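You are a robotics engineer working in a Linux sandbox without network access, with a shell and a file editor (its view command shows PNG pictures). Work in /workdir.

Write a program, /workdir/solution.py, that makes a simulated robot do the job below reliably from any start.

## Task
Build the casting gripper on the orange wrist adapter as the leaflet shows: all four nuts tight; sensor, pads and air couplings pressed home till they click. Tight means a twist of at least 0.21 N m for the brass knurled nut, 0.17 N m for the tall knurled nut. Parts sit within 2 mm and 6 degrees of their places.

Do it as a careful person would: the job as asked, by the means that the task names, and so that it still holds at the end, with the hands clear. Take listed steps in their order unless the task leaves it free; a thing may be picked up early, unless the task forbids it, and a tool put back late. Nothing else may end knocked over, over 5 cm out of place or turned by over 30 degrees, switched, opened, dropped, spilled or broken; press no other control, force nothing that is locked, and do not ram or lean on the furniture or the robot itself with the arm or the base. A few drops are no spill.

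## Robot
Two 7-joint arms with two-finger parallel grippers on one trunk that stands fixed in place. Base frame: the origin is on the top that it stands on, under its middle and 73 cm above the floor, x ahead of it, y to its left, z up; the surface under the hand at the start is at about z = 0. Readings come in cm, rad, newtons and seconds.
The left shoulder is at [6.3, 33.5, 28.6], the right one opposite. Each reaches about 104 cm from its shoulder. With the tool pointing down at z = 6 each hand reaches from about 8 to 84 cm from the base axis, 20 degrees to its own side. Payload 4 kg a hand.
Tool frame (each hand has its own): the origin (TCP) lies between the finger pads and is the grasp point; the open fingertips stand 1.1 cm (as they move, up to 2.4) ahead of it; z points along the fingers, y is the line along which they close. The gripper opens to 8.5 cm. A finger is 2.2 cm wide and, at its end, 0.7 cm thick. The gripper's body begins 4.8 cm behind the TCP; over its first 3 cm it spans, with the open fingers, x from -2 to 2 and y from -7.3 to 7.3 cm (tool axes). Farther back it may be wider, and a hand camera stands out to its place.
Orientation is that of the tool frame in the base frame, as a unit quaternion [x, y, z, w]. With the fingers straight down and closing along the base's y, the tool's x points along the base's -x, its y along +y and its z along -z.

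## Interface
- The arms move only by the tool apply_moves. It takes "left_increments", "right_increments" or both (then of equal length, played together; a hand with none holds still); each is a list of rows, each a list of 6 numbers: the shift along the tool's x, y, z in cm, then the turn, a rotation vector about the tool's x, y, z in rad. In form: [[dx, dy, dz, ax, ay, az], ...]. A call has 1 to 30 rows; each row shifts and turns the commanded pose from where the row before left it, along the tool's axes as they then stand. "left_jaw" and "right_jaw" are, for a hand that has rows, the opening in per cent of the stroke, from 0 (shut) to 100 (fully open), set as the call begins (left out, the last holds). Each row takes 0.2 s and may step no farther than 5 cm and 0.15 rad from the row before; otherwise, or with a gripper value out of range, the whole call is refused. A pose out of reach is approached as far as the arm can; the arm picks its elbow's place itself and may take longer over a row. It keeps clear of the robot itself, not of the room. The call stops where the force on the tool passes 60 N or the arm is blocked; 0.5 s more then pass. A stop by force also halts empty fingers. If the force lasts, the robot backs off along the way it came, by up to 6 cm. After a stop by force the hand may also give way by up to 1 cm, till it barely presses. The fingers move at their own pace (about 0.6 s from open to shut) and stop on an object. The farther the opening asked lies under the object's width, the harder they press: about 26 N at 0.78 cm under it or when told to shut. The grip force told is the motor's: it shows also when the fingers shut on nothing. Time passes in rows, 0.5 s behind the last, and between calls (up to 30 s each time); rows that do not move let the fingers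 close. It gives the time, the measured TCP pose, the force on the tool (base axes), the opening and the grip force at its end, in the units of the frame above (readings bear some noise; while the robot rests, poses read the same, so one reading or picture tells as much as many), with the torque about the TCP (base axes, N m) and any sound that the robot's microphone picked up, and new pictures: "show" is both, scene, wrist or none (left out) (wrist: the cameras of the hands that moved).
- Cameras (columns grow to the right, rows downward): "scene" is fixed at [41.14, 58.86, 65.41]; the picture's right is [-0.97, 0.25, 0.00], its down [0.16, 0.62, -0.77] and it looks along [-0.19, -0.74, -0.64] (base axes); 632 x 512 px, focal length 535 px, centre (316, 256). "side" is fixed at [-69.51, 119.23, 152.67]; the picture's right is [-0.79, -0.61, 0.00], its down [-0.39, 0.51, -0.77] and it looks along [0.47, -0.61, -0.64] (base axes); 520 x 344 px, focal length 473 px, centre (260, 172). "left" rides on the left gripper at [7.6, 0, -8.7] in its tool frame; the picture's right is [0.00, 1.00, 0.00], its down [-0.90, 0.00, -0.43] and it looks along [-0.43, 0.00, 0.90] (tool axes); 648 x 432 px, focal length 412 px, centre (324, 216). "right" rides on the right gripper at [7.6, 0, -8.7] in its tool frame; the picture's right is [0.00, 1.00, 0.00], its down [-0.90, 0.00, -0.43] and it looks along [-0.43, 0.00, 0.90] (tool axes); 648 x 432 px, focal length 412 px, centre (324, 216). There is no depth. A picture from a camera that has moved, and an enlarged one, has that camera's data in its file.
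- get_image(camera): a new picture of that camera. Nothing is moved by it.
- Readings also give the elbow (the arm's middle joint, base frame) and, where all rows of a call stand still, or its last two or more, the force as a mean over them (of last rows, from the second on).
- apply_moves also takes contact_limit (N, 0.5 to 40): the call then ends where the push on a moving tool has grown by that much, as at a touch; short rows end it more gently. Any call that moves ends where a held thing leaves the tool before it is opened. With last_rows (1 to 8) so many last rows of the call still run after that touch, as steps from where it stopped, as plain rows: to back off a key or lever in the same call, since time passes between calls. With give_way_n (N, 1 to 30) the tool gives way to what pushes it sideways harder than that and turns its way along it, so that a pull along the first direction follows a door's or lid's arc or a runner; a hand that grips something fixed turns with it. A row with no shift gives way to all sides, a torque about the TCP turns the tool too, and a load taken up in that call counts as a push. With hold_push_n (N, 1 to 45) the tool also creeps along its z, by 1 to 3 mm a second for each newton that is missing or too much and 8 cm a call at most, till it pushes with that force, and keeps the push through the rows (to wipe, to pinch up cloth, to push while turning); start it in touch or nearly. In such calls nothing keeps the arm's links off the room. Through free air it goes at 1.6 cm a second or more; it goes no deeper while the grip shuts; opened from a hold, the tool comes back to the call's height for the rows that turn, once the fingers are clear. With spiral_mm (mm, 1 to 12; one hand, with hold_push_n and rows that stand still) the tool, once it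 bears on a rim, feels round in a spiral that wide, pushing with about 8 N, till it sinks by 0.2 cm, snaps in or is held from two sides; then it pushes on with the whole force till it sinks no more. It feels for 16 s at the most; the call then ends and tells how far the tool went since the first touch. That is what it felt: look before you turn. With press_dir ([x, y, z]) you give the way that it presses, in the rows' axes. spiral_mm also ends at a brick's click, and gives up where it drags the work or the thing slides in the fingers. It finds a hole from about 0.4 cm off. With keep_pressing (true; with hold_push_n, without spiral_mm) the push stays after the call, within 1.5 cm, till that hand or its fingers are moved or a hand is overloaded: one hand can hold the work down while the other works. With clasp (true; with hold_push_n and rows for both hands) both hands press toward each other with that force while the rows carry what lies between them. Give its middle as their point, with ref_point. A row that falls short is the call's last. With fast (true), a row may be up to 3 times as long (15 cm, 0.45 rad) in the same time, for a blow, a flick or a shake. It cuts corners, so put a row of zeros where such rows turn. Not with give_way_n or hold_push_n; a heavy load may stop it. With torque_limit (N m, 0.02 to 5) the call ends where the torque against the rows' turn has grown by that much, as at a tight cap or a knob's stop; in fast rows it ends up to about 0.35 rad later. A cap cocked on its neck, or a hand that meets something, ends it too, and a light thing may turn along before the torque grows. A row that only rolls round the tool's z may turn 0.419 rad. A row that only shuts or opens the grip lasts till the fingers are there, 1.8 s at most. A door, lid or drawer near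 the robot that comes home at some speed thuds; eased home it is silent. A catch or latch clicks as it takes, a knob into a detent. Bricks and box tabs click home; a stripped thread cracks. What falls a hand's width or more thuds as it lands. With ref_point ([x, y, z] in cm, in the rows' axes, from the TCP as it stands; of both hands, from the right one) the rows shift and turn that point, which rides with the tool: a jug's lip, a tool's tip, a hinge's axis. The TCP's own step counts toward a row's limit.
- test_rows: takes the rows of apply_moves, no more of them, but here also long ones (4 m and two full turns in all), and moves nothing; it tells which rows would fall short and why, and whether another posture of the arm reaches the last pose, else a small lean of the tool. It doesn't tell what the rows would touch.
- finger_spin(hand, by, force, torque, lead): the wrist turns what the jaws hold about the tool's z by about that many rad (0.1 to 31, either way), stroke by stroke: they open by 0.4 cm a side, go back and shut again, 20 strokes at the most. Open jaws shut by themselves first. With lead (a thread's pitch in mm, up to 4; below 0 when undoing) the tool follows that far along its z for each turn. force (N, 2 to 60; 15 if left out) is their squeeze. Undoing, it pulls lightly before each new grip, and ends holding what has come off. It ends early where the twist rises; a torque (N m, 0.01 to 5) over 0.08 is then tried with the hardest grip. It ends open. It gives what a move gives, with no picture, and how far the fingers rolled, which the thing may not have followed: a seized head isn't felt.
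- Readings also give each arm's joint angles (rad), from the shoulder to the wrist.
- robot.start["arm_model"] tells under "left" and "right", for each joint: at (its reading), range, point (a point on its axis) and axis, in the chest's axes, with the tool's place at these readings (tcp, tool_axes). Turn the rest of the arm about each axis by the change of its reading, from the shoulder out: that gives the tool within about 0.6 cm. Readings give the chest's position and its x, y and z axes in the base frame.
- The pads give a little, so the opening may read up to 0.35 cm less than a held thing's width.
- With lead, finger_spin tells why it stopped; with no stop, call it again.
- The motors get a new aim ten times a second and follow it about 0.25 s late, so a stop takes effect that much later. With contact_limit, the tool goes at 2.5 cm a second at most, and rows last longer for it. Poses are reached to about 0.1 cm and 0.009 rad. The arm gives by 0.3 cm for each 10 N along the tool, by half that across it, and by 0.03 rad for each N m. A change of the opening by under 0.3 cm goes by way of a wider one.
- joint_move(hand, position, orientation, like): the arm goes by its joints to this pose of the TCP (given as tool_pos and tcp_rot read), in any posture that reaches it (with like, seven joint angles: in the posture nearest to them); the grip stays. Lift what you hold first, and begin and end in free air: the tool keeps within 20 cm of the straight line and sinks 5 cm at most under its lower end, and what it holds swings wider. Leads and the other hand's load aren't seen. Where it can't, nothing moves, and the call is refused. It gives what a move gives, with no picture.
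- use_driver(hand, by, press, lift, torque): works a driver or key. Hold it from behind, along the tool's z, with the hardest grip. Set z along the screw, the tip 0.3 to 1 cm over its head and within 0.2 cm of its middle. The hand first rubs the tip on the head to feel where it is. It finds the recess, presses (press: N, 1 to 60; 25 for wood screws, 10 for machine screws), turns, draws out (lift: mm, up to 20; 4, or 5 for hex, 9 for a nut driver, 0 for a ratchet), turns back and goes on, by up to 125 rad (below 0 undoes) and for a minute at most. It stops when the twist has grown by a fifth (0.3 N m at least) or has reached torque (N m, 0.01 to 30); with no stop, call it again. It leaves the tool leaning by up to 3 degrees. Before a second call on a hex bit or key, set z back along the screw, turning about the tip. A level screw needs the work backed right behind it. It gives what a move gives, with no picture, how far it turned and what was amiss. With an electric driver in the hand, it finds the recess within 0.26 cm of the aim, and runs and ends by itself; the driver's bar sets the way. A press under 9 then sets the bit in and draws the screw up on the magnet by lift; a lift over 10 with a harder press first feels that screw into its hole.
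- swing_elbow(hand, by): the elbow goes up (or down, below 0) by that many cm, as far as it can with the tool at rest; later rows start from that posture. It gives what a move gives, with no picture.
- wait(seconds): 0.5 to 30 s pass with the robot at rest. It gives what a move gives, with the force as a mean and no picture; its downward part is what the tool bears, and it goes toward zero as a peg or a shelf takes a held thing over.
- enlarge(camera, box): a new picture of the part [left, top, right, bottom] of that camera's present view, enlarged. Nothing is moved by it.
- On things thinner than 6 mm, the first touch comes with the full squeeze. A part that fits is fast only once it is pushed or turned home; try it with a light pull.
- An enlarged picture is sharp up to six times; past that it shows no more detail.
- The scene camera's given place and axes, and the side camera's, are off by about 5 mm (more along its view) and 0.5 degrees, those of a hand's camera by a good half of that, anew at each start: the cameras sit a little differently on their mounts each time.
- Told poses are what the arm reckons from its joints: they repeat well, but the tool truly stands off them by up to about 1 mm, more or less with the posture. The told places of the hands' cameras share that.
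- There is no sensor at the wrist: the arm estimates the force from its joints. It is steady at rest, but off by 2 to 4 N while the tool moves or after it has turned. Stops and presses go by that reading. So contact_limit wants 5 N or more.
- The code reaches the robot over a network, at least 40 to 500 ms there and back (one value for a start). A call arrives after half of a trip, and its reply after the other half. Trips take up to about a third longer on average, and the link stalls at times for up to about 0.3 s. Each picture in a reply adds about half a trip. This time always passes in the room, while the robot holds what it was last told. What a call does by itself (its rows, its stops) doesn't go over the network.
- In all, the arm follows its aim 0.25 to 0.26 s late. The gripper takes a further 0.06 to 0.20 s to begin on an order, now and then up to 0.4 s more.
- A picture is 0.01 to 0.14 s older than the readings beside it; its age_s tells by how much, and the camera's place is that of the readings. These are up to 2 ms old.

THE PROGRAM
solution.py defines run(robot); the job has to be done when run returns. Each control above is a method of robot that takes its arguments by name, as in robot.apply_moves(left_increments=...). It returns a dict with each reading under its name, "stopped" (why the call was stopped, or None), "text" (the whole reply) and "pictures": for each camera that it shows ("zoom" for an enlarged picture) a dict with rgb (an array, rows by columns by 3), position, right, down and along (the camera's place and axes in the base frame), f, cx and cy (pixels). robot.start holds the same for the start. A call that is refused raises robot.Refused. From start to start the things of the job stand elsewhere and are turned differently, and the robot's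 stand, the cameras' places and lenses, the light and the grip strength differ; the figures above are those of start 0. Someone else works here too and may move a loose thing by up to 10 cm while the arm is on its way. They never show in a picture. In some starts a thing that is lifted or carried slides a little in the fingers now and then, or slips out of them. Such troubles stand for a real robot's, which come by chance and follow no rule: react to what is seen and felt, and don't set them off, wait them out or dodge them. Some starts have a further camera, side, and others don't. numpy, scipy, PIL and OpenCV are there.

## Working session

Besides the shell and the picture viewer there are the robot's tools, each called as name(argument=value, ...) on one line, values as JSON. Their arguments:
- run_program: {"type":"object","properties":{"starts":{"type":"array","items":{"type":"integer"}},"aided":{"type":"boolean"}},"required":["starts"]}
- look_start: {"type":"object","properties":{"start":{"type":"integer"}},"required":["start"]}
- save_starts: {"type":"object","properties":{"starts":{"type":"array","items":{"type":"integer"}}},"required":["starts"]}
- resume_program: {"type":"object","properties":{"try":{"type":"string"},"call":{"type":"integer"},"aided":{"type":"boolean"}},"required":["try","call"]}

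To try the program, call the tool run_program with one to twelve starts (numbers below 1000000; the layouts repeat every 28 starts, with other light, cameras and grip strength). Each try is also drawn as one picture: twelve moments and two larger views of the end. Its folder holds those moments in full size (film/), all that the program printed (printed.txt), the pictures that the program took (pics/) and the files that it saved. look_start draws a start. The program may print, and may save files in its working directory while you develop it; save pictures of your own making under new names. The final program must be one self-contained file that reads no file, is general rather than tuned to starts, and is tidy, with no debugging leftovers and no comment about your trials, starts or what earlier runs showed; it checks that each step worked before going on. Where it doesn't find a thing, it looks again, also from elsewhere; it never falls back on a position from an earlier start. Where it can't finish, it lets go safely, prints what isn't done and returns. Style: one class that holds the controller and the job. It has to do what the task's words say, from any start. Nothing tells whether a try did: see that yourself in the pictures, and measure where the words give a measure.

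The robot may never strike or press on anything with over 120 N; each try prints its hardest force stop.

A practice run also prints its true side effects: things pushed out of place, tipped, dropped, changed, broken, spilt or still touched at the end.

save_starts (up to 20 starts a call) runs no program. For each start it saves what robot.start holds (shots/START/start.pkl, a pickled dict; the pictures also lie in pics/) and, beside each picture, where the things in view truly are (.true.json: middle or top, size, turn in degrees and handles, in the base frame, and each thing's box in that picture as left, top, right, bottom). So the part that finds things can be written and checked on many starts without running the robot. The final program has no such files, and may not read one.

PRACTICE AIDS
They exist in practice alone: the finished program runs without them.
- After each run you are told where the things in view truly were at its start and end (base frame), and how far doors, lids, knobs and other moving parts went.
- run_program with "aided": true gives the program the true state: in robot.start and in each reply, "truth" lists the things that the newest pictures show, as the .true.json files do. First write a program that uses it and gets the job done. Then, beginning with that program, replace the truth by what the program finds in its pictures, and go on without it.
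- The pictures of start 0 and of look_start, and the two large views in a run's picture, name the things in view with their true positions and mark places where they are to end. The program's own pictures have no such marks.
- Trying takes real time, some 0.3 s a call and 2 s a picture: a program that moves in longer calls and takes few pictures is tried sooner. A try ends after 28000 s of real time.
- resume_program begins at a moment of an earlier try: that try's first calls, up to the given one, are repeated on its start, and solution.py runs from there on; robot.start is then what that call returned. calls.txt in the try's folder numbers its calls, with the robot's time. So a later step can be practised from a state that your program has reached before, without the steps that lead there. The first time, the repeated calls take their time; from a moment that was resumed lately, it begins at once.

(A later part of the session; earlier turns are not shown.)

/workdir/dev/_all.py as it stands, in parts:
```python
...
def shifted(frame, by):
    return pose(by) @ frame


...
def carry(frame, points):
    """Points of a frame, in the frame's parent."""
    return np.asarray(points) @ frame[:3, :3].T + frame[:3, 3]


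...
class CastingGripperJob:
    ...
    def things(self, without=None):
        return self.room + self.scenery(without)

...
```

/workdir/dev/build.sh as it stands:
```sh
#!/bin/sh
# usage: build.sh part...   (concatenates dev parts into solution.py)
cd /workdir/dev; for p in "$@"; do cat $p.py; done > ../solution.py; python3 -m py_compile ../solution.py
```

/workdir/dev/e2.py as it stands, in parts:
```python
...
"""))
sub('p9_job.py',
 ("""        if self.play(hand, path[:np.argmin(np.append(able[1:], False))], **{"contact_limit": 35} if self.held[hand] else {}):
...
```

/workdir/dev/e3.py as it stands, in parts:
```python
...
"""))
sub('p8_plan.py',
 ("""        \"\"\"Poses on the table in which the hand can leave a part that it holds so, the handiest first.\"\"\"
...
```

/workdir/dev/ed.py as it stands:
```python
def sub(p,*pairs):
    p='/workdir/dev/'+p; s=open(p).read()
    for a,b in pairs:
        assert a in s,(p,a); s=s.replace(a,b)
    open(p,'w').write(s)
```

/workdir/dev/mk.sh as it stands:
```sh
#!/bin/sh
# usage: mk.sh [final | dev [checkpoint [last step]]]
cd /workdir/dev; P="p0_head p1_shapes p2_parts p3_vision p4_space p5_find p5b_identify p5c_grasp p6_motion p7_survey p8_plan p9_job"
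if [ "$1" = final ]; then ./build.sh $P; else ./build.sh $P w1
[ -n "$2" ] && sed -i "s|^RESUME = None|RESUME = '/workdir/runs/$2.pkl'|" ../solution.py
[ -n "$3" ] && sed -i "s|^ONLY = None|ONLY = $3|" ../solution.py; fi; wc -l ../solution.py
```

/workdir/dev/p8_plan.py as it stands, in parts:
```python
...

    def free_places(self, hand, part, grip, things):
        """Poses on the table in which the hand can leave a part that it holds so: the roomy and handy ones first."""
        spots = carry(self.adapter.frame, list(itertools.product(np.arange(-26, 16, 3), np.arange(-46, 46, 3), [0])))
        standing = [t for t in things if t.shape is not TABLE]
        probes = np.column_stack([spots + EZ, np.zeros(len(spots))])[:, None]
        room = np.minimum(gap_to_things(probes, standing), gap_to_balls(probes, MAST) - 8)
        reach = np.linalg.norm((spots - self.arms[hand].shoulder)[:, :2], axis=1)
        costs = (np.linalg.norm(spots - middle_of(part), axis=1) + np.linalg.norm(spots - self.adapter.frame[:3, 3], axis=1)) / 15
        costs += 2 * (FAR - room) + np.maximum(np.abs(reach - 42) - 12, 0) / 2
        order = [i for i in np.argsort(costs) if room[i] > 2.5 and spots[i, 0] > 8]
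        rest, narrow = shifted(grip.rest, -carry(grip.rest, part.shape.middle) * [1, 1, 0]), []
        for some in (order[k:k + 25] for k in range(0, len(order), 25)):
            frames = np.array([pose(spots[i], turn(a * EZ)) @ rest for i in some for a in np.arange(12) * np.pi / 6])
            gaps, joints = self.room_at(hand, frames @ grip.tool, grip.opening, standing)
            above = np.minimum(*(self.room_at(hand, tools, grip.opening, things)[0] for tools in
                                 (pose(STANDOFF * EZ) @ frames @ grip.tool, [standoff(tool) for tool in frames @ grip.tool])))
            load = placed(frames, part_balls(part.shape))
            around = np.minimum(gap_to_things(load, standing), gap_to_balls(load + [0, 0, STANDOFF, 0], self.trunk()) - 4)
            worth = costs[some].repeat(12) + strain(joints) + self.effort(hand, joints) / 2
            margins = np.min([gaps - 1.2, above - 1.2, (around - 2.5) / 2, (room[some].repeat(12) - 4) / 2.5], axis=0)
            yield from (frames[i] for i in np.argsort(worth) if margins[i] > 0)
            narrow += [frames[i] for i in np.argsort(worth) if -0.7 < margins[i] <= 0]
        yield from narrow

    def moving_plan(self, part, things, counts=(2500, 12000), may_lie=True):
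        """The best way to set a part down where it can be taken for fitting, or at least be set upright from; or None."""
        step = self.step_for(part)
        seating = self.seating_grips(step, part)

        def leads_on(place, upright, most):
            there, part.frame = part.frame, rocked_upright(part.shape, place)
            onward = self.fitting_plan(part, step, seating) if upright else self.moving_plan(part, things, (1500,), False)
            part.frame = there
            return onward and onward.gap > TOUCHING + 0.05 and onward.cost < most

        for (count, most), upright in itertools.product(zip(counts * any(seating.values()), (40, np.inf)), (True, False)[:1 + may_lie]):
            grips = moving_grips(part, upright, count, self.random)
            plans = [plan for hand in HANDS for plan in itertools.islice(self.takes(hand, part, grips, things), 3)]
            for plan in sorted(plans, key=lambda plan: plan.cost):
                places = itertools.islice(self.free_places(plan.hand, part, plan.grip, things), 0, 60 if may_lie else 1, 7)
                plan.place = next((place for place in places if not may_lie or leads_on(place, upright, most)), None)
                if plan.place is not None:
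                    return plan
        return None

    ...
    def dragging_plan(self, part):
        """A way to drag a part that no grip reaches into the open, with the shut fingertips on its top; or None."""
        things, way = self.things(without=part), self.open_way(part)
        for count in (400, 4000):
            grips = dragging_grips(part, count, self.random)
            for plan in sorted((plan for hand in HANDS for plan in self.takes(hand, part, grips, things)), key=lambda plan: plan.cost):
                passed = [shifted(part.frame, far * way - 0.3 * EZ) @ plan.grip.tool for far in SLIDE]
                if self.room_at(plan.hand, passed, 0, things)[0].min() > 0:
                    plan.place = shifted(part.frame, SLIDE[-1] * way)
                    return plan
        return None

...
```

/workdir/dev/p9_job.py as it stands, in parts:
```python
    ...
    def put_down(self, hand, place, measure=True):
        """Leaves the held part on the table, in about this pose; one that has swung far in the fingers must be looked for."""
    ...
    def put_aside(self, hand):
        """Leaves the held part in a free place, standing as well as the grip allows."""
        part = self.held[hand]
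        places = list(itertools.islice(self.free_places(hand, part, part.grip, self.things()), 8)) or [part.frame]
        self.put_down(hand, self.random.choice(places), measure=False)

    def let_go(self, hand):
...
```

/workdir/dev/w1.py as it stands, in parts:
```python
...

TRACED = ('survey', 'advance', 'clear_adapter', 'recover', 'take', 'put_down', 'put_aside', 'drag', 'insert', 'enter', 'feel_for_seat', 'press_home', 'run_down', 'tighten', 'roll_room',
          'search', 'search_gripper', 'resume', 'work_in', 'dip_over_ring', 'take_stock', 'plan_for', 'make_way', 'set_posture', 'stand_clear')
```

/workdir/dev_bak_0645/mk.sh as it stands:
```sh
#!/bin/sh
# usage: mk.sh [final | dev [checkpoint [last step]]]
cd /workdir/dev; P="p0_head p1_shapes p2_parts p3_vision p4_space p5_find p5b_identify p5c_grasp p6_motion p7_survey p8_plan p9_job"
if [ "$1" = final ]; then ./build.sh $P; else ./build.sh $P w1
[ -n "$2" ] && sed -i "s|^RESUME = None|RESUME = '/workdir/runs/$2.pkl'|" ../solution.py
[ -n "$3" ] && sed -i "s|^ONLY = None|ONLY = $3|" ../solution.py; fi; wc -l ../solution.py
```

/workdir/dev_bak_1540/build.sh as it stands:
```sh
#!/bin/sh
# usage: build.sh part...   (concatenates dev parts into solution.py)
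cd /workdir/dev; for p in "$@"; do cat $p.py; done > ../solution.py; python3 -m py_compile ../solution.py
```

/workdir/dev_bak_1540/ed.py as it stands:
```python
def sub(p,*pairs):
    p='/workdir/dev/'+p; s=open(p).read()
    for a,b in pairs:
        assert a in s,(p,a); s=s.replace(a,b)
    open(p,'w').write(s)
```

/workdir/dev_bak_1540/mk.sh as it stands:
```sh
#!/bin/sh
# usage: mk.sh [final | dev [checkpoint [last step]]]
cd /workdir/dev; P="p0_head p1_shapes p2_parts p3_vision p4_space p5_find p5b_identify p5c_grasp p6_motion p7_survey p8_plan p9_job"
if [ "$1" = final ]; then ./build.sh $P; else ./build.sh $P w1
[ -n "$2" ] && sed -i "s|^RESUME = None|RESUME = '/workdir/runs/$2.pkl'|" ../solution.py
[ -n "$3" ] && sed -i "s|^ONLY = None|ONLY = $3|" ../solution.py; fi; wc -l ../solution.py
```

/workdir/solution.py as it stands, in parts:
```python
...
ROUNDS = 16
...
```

```bash
cd /workdir/dev; cat > e4.py <<'E'
from ed import sub
sub('p8_plan.py',
 ("""    def free_places(self, hand, part, grip, things):
        \"\"\"Poses on the table in which the hand can leave a part that it holds so: the roomy and handy ones first.\"\"\"
""", """    def free_places(self, hand, part, grip, things, margin=1.2):
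        \"\"\"Poses on the table in which the hand can leave a part that it holds so, the handiest first.\"\"\"
"""),
 ("""if room[i] > 2.5 and spots[i, 0] > 8]
        rest, narrow = shifted(grip.rest, -carry(grip.rest, part.shape.middle) * [1, 1, 0]), []
""", """if room[i] > 1.6 + 2 * margin and spots[i, 0] > 8]
        rest = shifted(grip.rest, -carry(grip.rest, part.shape.middle) * [1, 1, 0])
"""),
 ("""            margins = np.min([gaps - 1.2, above - 1.2, (around - 2.5) / 2, (room[some].repeat(12) - 4) / 2.5], axis=0)
            yield from (frames[i] for i in np.argsort(worth) if margins[i] > 0)
            narrow += [frames[i] for i in np.argsort(worth) if -0.7 < margins[i] <= 0]
        yield from narrow
""", """            yield from (frames[i] for i in np.argsort(worth) if min(gaps[i], above[i], around[i] / 2.1) > margin)
"""),
 ("""        for (count, most), upright in itertools.product(zip(counts * any(seating.values()), (40, np.inf)), (True, False)[:1 + may_lie]):
""", """        passes = zip(counts * any(seating.values()), (40, np.inf), (1.2, 0.55))
        for (count, most, margin), upright in itertools.product(passes, (True, False)[:1 + may_lie]):
"""),
 ("self.free_places(plan.hand, part, plan.grip, things), 0,", "self.free_places(plan.hand, part, plan.grip, things, margin), 0,"),
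 ("for count in (400, 4000):", "for count in (400, 3000, 15000):"))
sub('p9_job.py',
 ("""        places = list(itertools.islice(self.free_places(hand, part, part.grip, self.things()), 8)) or [part.frame]
        self.put_down(hand, self.random.choice(places), measure=False)
""", """        places = (place for margin in (1.2, 0.55) for place in self.free_places(hand, part, part.grip, self.things(), margin))
        self.put_down(hand, self.random.choice(list(itertools.islice(places, 8)) or [part.frame]), measure=False)
"""))
E
python3 e4.py; cat t_dry.py | head -70; (timeout 560 python3 t_dry.py 27 10 23 16 > /tmp/dry_a.txt 2>&1 &) ; timeout 560 python3 t_dry.py 24 4 9 26 > /tmp/dry_b.txt 2>&1; sleep 5; cat /tmp/dry_a.txt /tmp/dry_b.txt | cut -c1-250
```

```text
from t_plan import *
def dry(L):
    J=job(L); R=J.robot; T=time.time(); out=[]
    J.confirm=lambda part,view:None
    J.seen_in_seat=lambda h,s,seat:seat
    J.measure_hold=lambda h,v:False
    J.survey=lambda:True
    take=J.take; am=R.apply_moves; cur=[0]
    def tk(plan): cur[0]=plan.grip.width; take(plan)
    J.take=tk
    def moves(**k):
        r=am(**k)
        for h in HANDS:
            if k.get(h+'_jaw')==0 or 'torque_limit' in k and h+'_jaw' in k: R.w[h]=cur[0]
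        r=R.reply(); r['heard']='snap'; return r
    R.apply_moves=moves
    def spin(hand,**k): r=R.reply(); r['stopped']='twist'; return r
    R.finger_spin=spin
    J.lower=lambda h,by,step,force:J.move(h,shifted(J.aim(h),-min(by-.35,2.5 if force<10 else 1.15 if (by,force)==(3,12) else .3)*EZ),step=step)
    rr=J.roll_room
    def roll(*a): r=rr(*a); out.append(r); return r
    J.roll_room=roll
    import io,contextlib; buf=io.StringIO(); sp=J.set_posture
    def setp(h,*a): print('posture',h,sys._getframe(1).f_code.co_name,J.tool(h)[:3,3].round(),J.joints(h).round(1)); sp(h,*a)
    J.set_posture=setp; re=J.reach
    def reach(h,goal,o=None):
        q=J.joints(h); r=re(h,goal,o)
        if not r: print('no reach',h,sys._getframe(2).f_code.co_name,goal[:3,3].round(),'from',q.round(1),'now',J.joints(h).round(1),'want',postures(J.arms[h],[goal])[0][0].round(1),'gap',J.room_at(h,[goal],8.5,J.surroundings())[0].round(1))
        return r
    J.reach=reach
    with contextlib.redirect_stdout(buf): J.build()
    ls=buf.getvalue().split('\n'); out="\n".join(ls if len(ls)<8 or os.environ.get("ALL") else ls[:2]+['... %d'%len(ls)]+ls[-4:])
    return L,round(R.t),len(R.log),round(time.time()-T),out,'J',sum(l[1]=='J' for l in R.log),'S',sum(l[1]=='S' for l in R.log),'minq6 %.2f'%min(q[5] for h,q in R.trace)
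if __name__=='__main__':
    for r in Pool(2).imap(dry,[int(a) for a in sys.argv[1:]] or range(28)): print(r,flush=True)
(27, 755, 291, 36, 'The gripper is built.\n', 'J', 2, 'S', 5, 'minq6 0.31')
(10, 755, 304, 44, 'The gripper is built.\n', 'J', 2, 'S', 5, 'minq6 0.26')
(23, 698, 270, 28, 'The gripper is built.\n', 'J', 2, 'S', 3, 'minq6 0.30')
(16, 815, 318, 38, 'The gripper is built.\n', 'J', 2, 'S', 6, 'minq6 0.28')
(24, 3293, 1835, 204, 'no reach right go_and_look [18.  9. 23.] from [-0.2  0.7  0.1  1.9 -0.6  1.3 -0.4] now [-0.2  0.7  0.1  1.9 -0.6  1.3 -0.4] want [1.5 0.7 0.  1.3 0.3 1.6 0.6] gap [2.9]\nno reach right go_and_look [18.  9. 23.] from [-0.2  0.7 
(4, 822, 320, 65, 'The gripper is built.\n', 'J', 2, 'S', 7, 'minq6 0.30')
(9, 805, 311, 36, 'The gripper is built.\n', 'J', 2, 'S', 7, 'minq6 0.31')
(26, 736, 275, 17, 'The gripper is built.\n', 'J', 2, 'S', 3, 'minq6 0.33')
```

```bash
cd /workdir
sed -i "s/'put_aside', 'drag',/'put_aside', 'drag', 'draw_free', 'leave',/" dev/w1.py; dev/mk.sh dev; python3 -c "import ast;ast.parse(open('solution.py').read())"
```

```text
2482 ../solution.py
```

run_program(starts=[248,251,247,234,240,228,233,250], aided=true)

```text
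start 248: the program ran to its end; ended at 1428 s after 525 calls; force stops 0; side effects: none; picture: runs/029_start248/film.png
truly, at the start (base frame, cm): centring ring middle [14.2, 28.0, 0.6], turned -123.0 degrees; gripper body middle [17.8, -2.9, 3.2], turned -88.0 degrees; gripper finger middle [9.9, -16.6, 2.2], turned 105.0 degrees; gripper finger middle [19.3, -42.2, 2.2], turned -115.0 degrees; part sensor middle [11.4, -7.3, 1.4], turned -95.0 degrees; blue air coupling middle [6.4, 25.2, 1.7], turned 161.0 degrees; red air coupling middle [25.9, 35.8, 1.7], turned 157.0 degrees; brass knurled nut middle [11.2, -2.8, 1.0], turned 96.0 degrees; brass knurled nut middle [44.9, -32.7, 1.0], turned -51.0 degrees; tall knurled nut middle [25.5, -9.9, 2.7], turned 164.0 degrees; tall knurled nut middle [35.4, -20.1, 1.9], turned -96.0 degrees; nylon finger pad middle [39.5, 12.3, 1.1], turned -64.0 degrees; nylon finger pad middle [25.6, 6.9, 1.1], turned -166.0 degrees; leaflet middle [54.5, 0.5, 13.3], turned -96.0 degrees; pump rotor middle [38.8, 49.0, 3.7], turned 90.0 degrees; parts board middle [28.0, -28.1, 0.8], turned -93.0 degrees
truly, at the end (base frame, cm): centring ring middle [30.8, -3.0, 5.2], turned 41.0 degrees; gripper body middle [30.9, -2.9, 8.4], turned -90.0 degrees; gripper finger middle [30.8, -7.6, 11.6], turned -90.0 degrees; gripper finger middle [30.9, 1.7, 11.6], turned 89.0 degrees; part sensor middle [30.9, -2.9, 9.0], turned 83.0 degrees; blue air coupling middle [25.2, 0.2, 5.9], turned -2.0 degrees; red air coupling middle [25.2, -6.2, 5.9], turned 22.0 degrees; brass knurled nut middle [30.8, -14.8, 6.9], turned -176.0 degrees; brass knurled nut middle [30.8, 8.8, 6.9], turned -96.0 degrees; tall knurled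 nut middle [30.9, 3.5, 12.2], turned -94.0 degrees; tall knurled nut middle [30.9, -9.3, 12.2], turned 44.0 degrees; nylon finger pad middle [30.8, -5.6, 13.9], turned 84.0 degrees; nylon finger pad middle [30.9, -0.3, 13.9], turned 121.0 degrees; knurled pump nut middle [26.3, 47.5, 2.8], turned 90.0 degrees; knurled pump nut middle [32.3, 47.5, 2.8], turned 90.0 degrees; knurled valve cap middle [18.8, 48.0, 2.8], turned 90.0 degrees
Setback: the right hand did not get hold of the brass nut.
The gripper is built.
t 1428 calls 525 cpu 104

start 251: the program ran to its end; ended at 1522 s after 501 calls; force stops 0; side effects: none; picture: runs/029_start251/film.png
truly, at the start (base frame, cm): centring ring middle [34.5, -12.7, 2.1], turned 98.0 degrees; gripper body middle [25.6, -35.4, 3.3], turned 85.0 degrees; gripper finger middle [28.0, -72.0, 2.2], turned -142.0 degrees; gripper finger middle [40.8, -43.3, 2.2], turned 177.0 degrees; part sensor middle [41.1, -16.5, 1.4], turned -86.0 degrees; blue air coupling middle [26.8, 9.4, 1.7], turned -76.0 degrees; red air coupling middle [46.5, -33.4, 1.7], turned 129.0 degrees; brass knurled nut middle [12.3, -54.6, 1.2], turned 91.0 degrees; brass knurled nut middle [17.8, -46.4, 1.0], turned -7.0 degrees; tall knurled nut middle [35.8, -66.3, 1.9], turned -65.0 degrees; tall knurled nut middle [41.9, -36.6, 2.7], turned 133.0 degrees; nylon finger pad middle [22.1, -17.2, 1.1], turned -160.0 degrees; nylon finger pad middle [41.0, 3.2, 1.1], turned -6.0 degrees; parts board middle [29.8, -57.8, 0.8], turned -89.0 degrees; parts board middle [25.2, -8.2, 0.8], turned -85.0 degrees; knurled pump nut middle [37.3, 17.5, 2.8], turned 90.0 degrees
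truly, at the end (base frame, cm): centring ring middle [35.8, -33.0, 5.2], turned 21.0 degrees; gripper body middle [35.9, -32.9, 8.4], turned -90.0 degrees; gripper finger middle [35.8, -28.3, 11.6], turned 90.0 degrees; gripper finger middle [35.8, -37.6, 11.6], turned -90.0 degrees; part sensor middle [35.9, -32.9, 9.0], turned 98.0 degrees; blue air coupling middle [30.2, -29.8, 5.9], turned -135.0 degrees; red air coupling middle [30.2, -36.2, 5.9], turned 143.0 degrees; brass knurled nut middle [35.8, -44.8, 6.9], turned 69.0 degrees; brass knurled nut middle [35.8, -21.2, 6.9], turned -169.0 degrees; tall knurled nut middle [35.9, -39.3, 12.2], turned 28.0 degrees; tall knurled nut middle [35.8, -26.5, 12.2], turned 4.0 degrees; nylon finger pad middle [35.8, -35.6, 13.9], turned 154.0 degrees; nylon finger pad middle [35.8, -30.3, 13.9], turned 171.0 degrees; knurled pump nut middle [37.3, 17.5, 2.8], turned 90.0 degrees; knurled pump nut middle [31.3, 17.5, 2.8], turned 90.0 degrees; pump flange middle [35.2, 26.0, 2.4], turned -90.0 degrees
Setback: the body was caught on something.
Setback: the right hand did not get hold of the brass nut.
Setback: the brass nut slipped out of the right hand.
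The gripper is built.
t 1522 calls 501 cpu 100

start 247: the program ran to its end; ended at 1067 s after 409 calls; force stops 0; side effects: none; picture: runs/029_start247/film.png
truly, at the start (base frame, cm): centring ring middle [41.5, -25.1, 2.1], turned -139.0 degrees; gripper body middle [23.3, -52.4, 3.2], turned -89.0 degrees; gripper finger middle [18.9, -70.2, 2.2], turned 151.0 degrees; gripper finger middle [30.4, -71.6, 3.7], turned -155.0 degrees; part sensor middle [30.5, -18.9, 1.9], turned -166.0 degrees; blue air coupling middle [53.4, -27.9, 1.7], turned -76.0 degrees; red air coupling middle [41.0, -38.6, 1.7], turned 81.0 degrees; brass knurled nut middle [25.0, -89.4, 1.0], turned 3.0 degrees; brass knurled nut middle [25.3, -77.1, 2.5], turned 69.0 degrees; tall knurled nut middle [46.3, -68.6, 1.0], turned 114.0 degrees; tall knurled nut middle [48.4, -81.1, 1.9], turned 65.0 degrees; nylon finger pad middle [18.0, -40.1, 1.1], turned -14.0 degrees; nylon finger pad middle [17.1, -53.5, 1.1], turned -128.0 degrees; pump rotor middle [43.8, -1.0, 3.7], turned 90.0 degrees; pump liner middle [43.8, 7.0, 2.4], turned 90.0 degrees; knurled pump nut middle [37.3, -2.5, 2.8], turned 90.0 degrees
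truly, at the end (base frame, cm): centring ring middle [35.8, -52.9, 5.2], turned 160.0 degrees; gripper body middle [35.9, -52.9, 8.4], turned -90.0 degrees; gripper finger middle [35.8, -48.3, 11.6], turned 90.0 degrees; gripper finger middle [35.9, -57.6, 11.6], turned -90.0 degrees; part sensor middle [35.9, -52.9, 9.0], turned 18.0 degrees; blue air coupling middle [30.2, -49.8, 5.9], turned 43.0 degrees; red air coupling middle [30.2, -56.2, 5.9], turned 94.0 degrees; brass knurled nut middle [35.8, -64.8, 6.9], turned 170.0 degrees; brass knurled nut middle [35.8, -41.2, 6.9], turned 143.0 degrees; tall knurled nut middle [35.8, -59.3, 12.2], turned 167.0 degrees; tall knurled nut middle [35.9, -46.5, 12.2], turned -154.0 degrees; nylon finger pad middle [35.8, -50.3, 13.9], turned -179.0 degrees; nylon finger pad middle [35.9, -55.6, 13.9], turned 36.0 degrees; valve piston middle [23.8, 8.5, 3.6], turned 90.0 degrees; pump flange middle [35.1, 6.0, 2.4], turned -90.0 degrees; pump liner middle [43.8, 7.0, 2.4], turned 90.0 degrees
The gripper is built.
t 1067 calls 409 cpu 66

start 234: the program ran to its end; ended at 3317 s after 1625 calls; force stops 0; side effects: none; picture: runs/029_start234/film.png
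truly, at the start (base frame, cm): centring ring middle [14.4, 27.0, 0.6], turned -20.0 degrees; gripper body middle [17.9, -4.2, 3.2], turned -96.0 degrees; gripper finger middle [9.3, -14.0, 2.2], turned -26.0 degrees; gripper finger middle [26.1, -12.3, 2.9], turned 90.0 degrees; part sensor middle [42.7, 20.3, 1.4], turned 30.0 degrees; blue air coupling middle [46.0, 29.6, 1.7], turned 92.0 degrees; red air coupling middle [8.6, -2.6, 1.7], turned -29.0 degrees; brass knurled nut middle [37.9, -4.4, 1.8], turned -140.0 degrees; brass knurled nut middle [36.0, -16.4, 1.0], turned 154.0 degrees; tall knurled nut middle [27.6, -23.8, 3.4], turned -22.0 degrees; tall knurled nut middle [24.4, -40.1, 1.9], turned -172.0 degrees; nylon finger pad middle [28.5, 16.9, 2.6], turned 111.0 degrees; nylon finger pad middle [30.9, 22.4, 2.6], turned -138.0 degrees; leaflet middle [56.7, 4.3, 13.3], turned -92.0 degrees; parts board middle [28.8, 22.5, 0.8], turned -90.0 degrees; parts board middle [27.5, -29.2, 0.8], turned -90.0 degrees
truly, at the end (base frame, cm): centring ring middle [10.3, 30.6, 0.6], turned -20.0 degrees; gripper body middle [17.9, -4.2, 3.2], turned -96.0 degrees; gripper finger middle [9.3, -14.0, 2.2], turned -26.0 degrees; gripper finger middle [37.7, 37.8, 2.2], turned 151.0 degrees; part sensor middle [42.7, 20.3, 1.4], turned 30.0 degrees; blue air coupling middle [46.0, 29.6, 1.7], turned 92.0 degrees; red air coupling middle [8.6, -2.6, 1.7], turned -29.0 degrees; brass knurled nut middle [37.9, -4.4, 1.8], turned -140.0 degrees; brass knurled nut middle [36.0, -16.4, 1.0], turned 154.0 degrees; tall knurled nut middle [27.6, -23.8, 3.4], turned -22.0 degrees; tall knurled nut middle [24.4, -40.1, 1.9], turned -172.0 degrees; nylon finger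 pad middle [28.5, 16.9, 2.6], turned 111.0 degrees; nylon finger pad middle [30.9, 22.4, 2.6], turned -138.0 degrees; parts board middle [27.5, -29.2, 0.8], turned -90.0 degrees; parts board middle [28.8, 22.5, 0.8], turned -90.0 degrees; knurled pump nut middle [26.3, 47.5, 2.8], turned 90.0 degrees
truly, parts that move: top tool cabinet drawer slides from 0 (shut) to 375 (open) mm: 0 at the start, 0 to 0 on the way, 0 at the end
Setback: the right hand did not get hold of the ring.
Setback: the ring is nowhere to be seen.
Setback: the ring is nowhere to be seen.
Setback: the ring is nowhere to be seen.
Setback: the ring is nowhere to be seen.
Setback: the ring is nowhere to be seen.
Giving up: the setbacks do not end.
Not fitted: ring, body, brass nut, brass nut, sensor, finger, finger, tall nut, tall nut, pad, pad, blue coupling, red coupling.
t 3317 calls 1625 cpu 812

start 240: the program ran to its end; ended at 1236 s after 473 calls; force stops 0; side effects: none; picture: runs/029_start240/film.png
truly, at the start (base frame, cm): centring ring middle [42.9, -14.2, 0.6], turned -101.0 degrees; gripper body middle [7.1, -47.5, 3.2], turned 156.0 degrees; gripper finger middle [35.1, -82.6, 2.2], turned 179.0 degrees; gripper finger middle [19.6, -85.8, 2.2], turned 24.0 degrees; part sensor middle [31.0, -33.2, 1.4], turned 142.0 degrees; blue air coupling middle [38.9, -31.6, 1.7], turned -71.0 degrees; red air coupling middle [13.1, -19.6, 1.7], turned 138.0 degrees; brass knurled nut middle [35.5, -76.4, 2.5], turned -75.0 degrees; brass knurled nut middle [19.3, -60.5, 1.0], turned 102.0 degrees; tall knurled nut middle [39.3, -49.0, 1.9], turned -42.0 degrees; tall knurled nut middle [40.8, -63.9, 1.9], turned -44.0 degrees; nylon finger pad middle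 [27.1, -9.0, 1.1], turned -37.0 degrees; nylon finger pad middle [20.0, -35.8, 1.1], turned -122.0 degrees; pump rotor middle [38.8, 4.0, 3.7], turned 90.0 degrees; knurled pump nut middle [32.3, 2.5, 2.8], turned 90.0 degrees; parts board middle [28.8, -73.5, 0.8], turned -90.0 degrees
truly, at the end (base frame, cm): centring ring middle [30.8, -48.0, 5.2], turned -134.0 degrees; gripper body middle [30.9, -48.0, 8.4], turned -90.0 degrees; gripper finger middle [30.8, -52.6, 11.6], turned -89.0 degrees; gripper finger middle [30.8, -43.3, 11.6], turned 89.0 degrees; part sensor middle [30.9, -48.0, 9.0], turned 157.0 degrees; blue air coupling middle [25.2, -44.8, 5.9], turned 48.0 degrees; red air coupling middle [25.2, -51.2, 5.9], turned -88.0 degrees; brass knurled nut middle [30.8, -36.2, 6.9], turned -139.0 degrees; brass knurled nut middle [30.8, -59.8, 6.9], turned -24.0 degrees; tall knurled nut middle [30.8, -54.4, 12.2], turned 145.0 degrees; tall knurled nut middle [30.9, -41.6, 12.2], turned -5.0 degrees; nylon finger pad middle [30.8, -45.3, 13.9], turned 38.0 degrees; nylon finger pad middle [30.8, -50.6, 13.9], turned -31.0 degrees; valve piston middle [18.8, 13.5, 3.6], turned 90.0 degrees; pump flange middle [30.1, 11.0, 2.4], turned -90.0 degrees; pump liner middle [38.8, 12.0, 2.4], turned 90.0 degrees
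The gripper is built.
t 1236 calls 473 cpu 69

start 228: the program ran to its end; ended at 820 s after 290 calls; force stops 0; side effects: none; picture: runs/029_start228/film.png
truly, at the start (base frame, cm): centring ring middle [20.9, 23.9, 0.6], turned 65.0 degrees; gripper body middle [17.8, 7.0, 3.2], turned -90.0 degrees; gripper finger middle [22.9, -31.8, 2.2], turned -90.0 degrees; gripper finger middle [42.7, -1.1, 1.2], turned 63.0 degrees; part sensor middle [30.5, 23.2, 1.4], turned 64.0 degrees; blue air coupling middle [6.7, 20.8, 1.7], turned -169.0 degrees; red air coupling middle [43.9, 45.7, 1.7], turned -130.0 degrees; brass knurled nut middle [7.9, 10.0, 1.0], turned -15.0 degrees; brass knurled nut middle [21.4, -12.4, 2.5], turned 60.0 degrees; tall knurled nut middle [12.0, -18.6, 1.9], turned -48.0 degrees; tall knurled nut middle [39.6, -7.1, 1.9], turned -64.0 degrees; nylon finger pad middle [13.6, 24.1, 1.1], turned -62.0 degrees; nylon finger pad middle [12.5, 8.6, 1.1], turned -13.0 degrees; pump rotor middle [38.8, 59.0, 3.7], turned 90.0 degrees; leaflet middle [53.6, 3.0, 13.3], turned -90.0 degrees; knurled pump nut middle [32.3, 57.5, 2.8], turned 90.0 degrees
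truly, at the end (base frame, cm): centring ring middle [30.8, 7.0, 5.2], turned -158.0 degrees; gripper body middle [30.8, 7.0, 8.4], turned -90.0 degrees; gripper finger middle [31.8, -32.7, 2.2], turned 0.0 degrees; gripper finger middle [40.8, -33.1, 1.2], turned 180.0 degrees; part sensor middle [30.8, 7.0, 9.0], turned 63.0 degrees; blue air coupling middle [6.7, 20.8, 1.7], turned -169.0 degrees; red air coupling middle [43.9, 45.7, 1.7], turned -130.0 degrees; brass knurled nut middle [30.8, 18.8, 6.9], turned 2.0 degrees; brass knurled nut middle [30.8, -4.8, 6.9], turned -155.0 degrees; tall knurled nut middle [12.0, -18.6, 1.9], turned -48.0 degrees; tall knurled nut middle [39.6, -7.1, 1.9], turned -64.0 degrees; nylon finger pad middle [13.6, 24.1, 1.1], turned -62.0 degrees; nylon finger pad middle [12.5, 8.6, 1.1], turned -13.0 degrees; parts board middle [26.9, 35.1, 0.8], turned -91.0 degrees; parts board middle [28.8, -18.5, 0.8], turned -90.0 degrees; knurled pump nut middle [26.3, 57.5, 2.8], turned 90.0 degrees
Setback: the left hand did not get hold of the finger.
Setback: the left hand finds no way to [ 30. -33.  11.].
Setback: the left hand finds no way to [ 30. -33.  11.].
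Setback: the left hand finds no way to [ 30. -33.  11.].
Setback: the left hand finds no way to [ 30. -33.  11.].
Setback: the left hand finds no way to [ 30. -33.  11.].
Giving up: the setbacks do not end.
Not fitted: finger, finger, tall nut, tall nut, pad, pad, blue coupling, red coupling.
t 820 calls 290 cpu 79

start 233: the program ran to its end; ended at 1337 s after 447 calls; force stops 0; side effects: none; picture: runs/029_start233/film.png
truly, at the start (base frame, cm): centring ring middle [20.7, 43.5, 2.1], turned 70.0 degrees; gripper body middle [17.8, 17.0, 3.2], turned -90.0 degrees; gripper finger middle [10.5, -13.0, 2.2], turned -174.0 degrees; gripper finger middle [26.2, 5.8, 2.6], turned 56.0 degrees; part sensor middle [20.5, 58.3, 1.4], turned 84.0 degrees; blue air coupling middle [18.9, 50.8, 1.7], turned 126.0 degrees; red air coupling middle [8.9, 18.3, 1.7], turned -15.0 degrees; brass knurled nut middle [26.0, -19.5, 1.0], turned 30.0 degrees; brass knurled nut middle [9.0, 3.0, 1.0], turned -33.0 degrees; tall knurled nut middle [34.0, -7.7, 3.4], turned -32.0 degrees; tall knurled nut middle [35.8, -18.1, 1.9], turned -152.0 degrees; nylon finger pad middle [12.5, 41.3, 1.1], turned 26.0 degrees; nylon finger pad middle [24.8, 55.3, 1.1], turned -25.0 degrees; pump rotor middle [38.8, 69.0, 3.7], turned 90.0 degrees; knurled pump nut middle [32.3, 67.5, 2.8], turned 90.0 degrees; pump liner middle [38.8, 77.0, 2.4], turned 90.0 degrees
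truly, at the end (base frame, cm): gripper body middle [30.8, 17.0, 8.4], turned 90.0 degrees; gripper finger middle [30.9, 12.3, 11.6], turned -90.0 degrees; gripper finger middle [30.8, 21.7, 11.6], turned 90.0 degrees; part sensor middle [30.8, 17.0, 9.0], turned -155.0 degrees; blue air coupling middle [25.2, 20.2, 5.9], turned 140.0 degrees; red air coupling middle [25.2, 13.8, 5.9], turned -179.0 degrees; brass knurled nut middle [30.8, 28.8, 6.9], turned 86.0 degrees; brass knurled nut middle [30.8, 5.2, 6.9], turned -43.0 degrees; tall knurled nut middle [30.8, 23.4, 12.2], turned 2.0 degrees; tall knurled nut middle [30.9, 10.6, 12.2], turned -177.0 degrees; nylon finger pad middle [30.9, 14.3, 13.9], turned 71.0 degrees; nylon finger pad middle [30.8, 19.7, 13.9], turned -70.0 degrees; parts board middle [27.6, -7.6, 0.8], turned -92.0 degrees; parts board middle [28.3, 40.0, 0.8], turned -88.0 degrees; leaflet middle [53.3, 21.3, 13.3], turned -90.0 degrees
Setback: the pad needs another grip.
The gripper is built.
t 1337 calls 447 cpu 73

start 250: the program ran to its end; ended at 1217 s after 490 calls; force stops 0; side effects: none; picture: runs/029_start250/film.png
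truly, at the start (base frame, cm): centring ring middle [13.5, 22.5, 0.6], turned -1.0 degrees; gripper body middle [16.6, 5.9, 3.2], turned -88.0 degrees; gripper finger middle [36.2, 1.1, 3.0], turned -141.0 degrees; gripper finger middle [25.4, -29.8, 2.2], turned -32.0 degrees; part sensor middle [31.6, 21.4, 1.4], turned -167.0 degrees; blue air coupling middle [33.4, 43.3, 1.7], turned -163.0 degrees; red air coupling middle [10.6, 8.0, 1.7], turned -45.0 degrees; brass knurled nut middle [44.0, -22.7, 1.0], turned -147.0 degrees; brass knurled nut middle [34.8, -27.4, 1.0], turned -176.0 degrees; tall knurled nut middle [12.8, -18.1, 1.9], turned 47.0 degrees; tall knurled nut middle [39.9, -13.8, 3.4], turned -76.0 degrees; nylon finger pad middle [32.2, 32.4, 2.6], turned -93.0 degrees; nylon finger pad middle [39.8, 38.1, 2.6], turned 13.0 degrees; parts board middle [28.8, -18.5, 0.8], turned -90.0 degrees; leaflet middle [57.6, 11.3, 13.3], turned -90.0 degrees; parts board middle [28.8, 32.5, 0.8], turned -90.0 degrees
truly, at the end (base frame, cm): gripper body middle [30.8, 7.0, 8.4], turned -90.0 degrees; gripper finger middle [30.8, 2.3, 11.6], turned -90.0 degrees; gripper finger middle [30.8, 11.7, 11.6], turned 90.0 degrees; part sensor middle [30.8, 7.0, 9.0], turned -33.0 degrees; blue air coupling middle [25.2, 10.2, 5.9], turned -74.0 degrees; red air coupling middle [25.2, 3.8, 5.9], turned 90.0 degrees; brass knurled nut middle [30.8, 18.8, 6.9], turned -69.0 degrees; brass knurled nut middle [30.8, -4.8, 6.9], turned -39.0 degrees; tall knurled nut middle [30.8, 13.4, 12.2], turned 144.0 degrees; tall knurled nut middle [30.8, 0.6, 12.2], turned -108.0 degrees; nylon finger pad middle [30.8, 9.7, 13.9], turned -32.0 degrees; nylon finger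 pad middle [30.8, 4.3, 13.9], turned -152.0 degrees; parts board middle [28.8, 32.5, 0.8], turned -90.0 degrees; parts board middle [28.8, -18.5, 0.8], turned -90.0 degrees; knurled pump nut middle [26.3, 57.5, 2.8], turned 90.0 degrees; knurled pump nut middle [32.3, 57.5, 2.8], turned 90.0 degrees
Setback: the finger does not go into its seat.
The gripper is built.
t 1217 calls 490 cpu 70
```

```bash
cd /workdir; dev/mk.sh final; cp solution.py dev/final_029.py; grep -vE "play|look" runs/029_start228/log.txt | sed -e 's/\[ */[/g; s/  */ /g' | tail -62 | cut -c1-200; ls runs/029_start228/ck* | sed 's|.*/||' | tr '\n' ' '
```

```text
2341 ../solution.py
 263 782.8 < plan_for plan(left finger@[31.76 -33.04 2.21] T0 s14.2 c15 g0.67 tool [30.46 -33.04 3.57]/[180. 0.] open 3.8 place None) cpu 0
 263 782.8 > take plan(left finger@[31.76 -33.04 2.21] T0 s14.2 c15 g0.67 tool [30.46 -33.04 3.57]/[180. 0.] open 3.8 place None)
 263 782.8 > make_way right [..]
 264 786.6 > make_way right [..]
 265 787.8 > make_way right [..]
 266 789.0 > set_posture left
 268 792.9 joint_move [0.3 -0. -0. 1.7 0. 1.5 0. ] sag 0.0
 268 792.9 ! take the left hand finds no way to [30. -33. 11.]
 268 792.9 ! advance the left hand finds no way to [30. -33. 11.]
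 268 792.9 > recover
 268 792.9 > advance step5:finger
 268 792.9 > plan_for step5:finger
 268 792.9 < plan_for plan(left finger@[31.76 -33.04 2.21] T0 s14.2 c15 g0.67 tool [30.46 -33.04 3.57]/[180. 0.] open 3.8 place None) cpu 0
 268 792.9 > take plan(left finger@[31.76 -33.04 2.21] T0 s14.2 c15 g0.67 tool [30.46 -33.04 3.57]/[180. 0.] open 3.8 place None)
 268 792.9 > make_way right [..]
 269 794.2 > make_way right [..]
 270 795.3 > make_way right [..]
 271 796.5 > set_posture left
 273 798.8 joint_move [0.3 -0. -0. 1.7 0. 1.5 0. ] sag 0.0
 273 798.8 ! take the left hand finds no way to [30. -33. 11.]
 273 798.8 ! advance the left hand finds no way to [30. -33. 11.]
 273 798.8 > recover
 273 798.8 > advance step5:finger
 273 798.8 > plan_for step5:finger
 273 798.8 < plan_for plan(left finger@[31.76 -33.04 2.21] T0 s14.2 c15 g0.67 tool [30.46 -33.04 3.57]/[180. 0.] open 3.8 place None) cpu 0
 273 798.8 > take plan(left finger@[31.76 -33.04 2.21] T0 s14.2 c15 g0.67 tool [30.46 -33.04 3.57]/[180. 0.] open 3.8 place None)
 273 798.8 > make_way right [..]
 274 800.0 > make_way right [..]
 275 801.2 > make_way right [..]
 276 802.3 > set_posture left
 278 804.5 joint_move [0.3 -0. -0. 1.7 0. 1.5 0. ] sag 0.0
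 278 804.5 ! take the left hand finds no way to [30. -33. 11.]
 278 804.5 ! advance the left hand finds no way to [30. -33. 11.]
 278 804.5 > recover
 278 804.5 > advance step5:finger
 278 804.5 > plan_for step5:finger
 278 804.5 < plan_for plan(left finger@[31.76 -33.04 2.21] T0 s14.2 c15 g0.67 tool [30.46 -33.04 3.57]/[180. 0.] open 3.8 place None) cpu 0
 278 804.5 > take plan(left finger@[31.76 -33.04 2.21] T0 s14.2 c15 g0.67 tool [30.46 -33.04 3.57]/[180. 0.] open 3.8 place None)
 278 804.5 > make_way right [..]
 279 805.8 > make_way right [..]
 280 807.0 > make_way right [..]
 281 808.2 > set_posture left
 283 810.4 joint_move [0.3 -0. -0. 1.7 0. 1.5 0. ] sag 0.0
 283 810.4 ! take the left hand finds no way to [30. -33. 11.]
 283 810.4 ! advance the left hand finds no way to [30. -33. 11.]
 283 810.4 > recover
 283 810.4 > advance step5:finger
 283 810.4 > plan_for step5:finger
 283 810.4 < plan_for plan(left finger@[31.76 -33.04 2.21] T0 s14.2 c15 g0.67 tool [30.46 -33.04 3.57]/[180. 0.] open 3.8 place None) cpu 0
 283 810.4 > take plan(left finger@[31.76 -33.04 2.21] T0 s14.2 c15 g0.67 tool [30.46 -33.04 3.57]/[180. 0.] open 3.8 place None)
 283 810.4 > make_way right [..]
 284 811.6 > make_way right [..]
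 285 812.8 > make_way right [..]
 286 814.0 > set_posture left
 288 816.2 joint_move [0.3 -0. -0. 1.7 0. 1.5 0. ] sag 0.0
 288 816.2 ! take the left hand finds no way to [30. -33. 11.]
 288 816.2 ! advance the left hand finds no way to [30. -33. 11.]
 288 816.2 > stand_clear
 288 816.2 > recover
 288 816.2 > make_way left [[30.51 6.96 3.63 15. ]]
 289 817.9 > make_way right [[30.51 6.96 3.63 15. ]]
 290 819.8 < stand_clear True cpu 0
ck0076.pkl ck0090.pkl ck0112.pkl ck0125.pkl ck0147.pkl ck0183.pkl ck0218.pkl ck0235.pkl ck0243.pkl ck0244.pkl ck0263.pkl ck0268.pkl ck0273.pkl ck0278.pkl ck0283.pkl ck0288.pkl 
```

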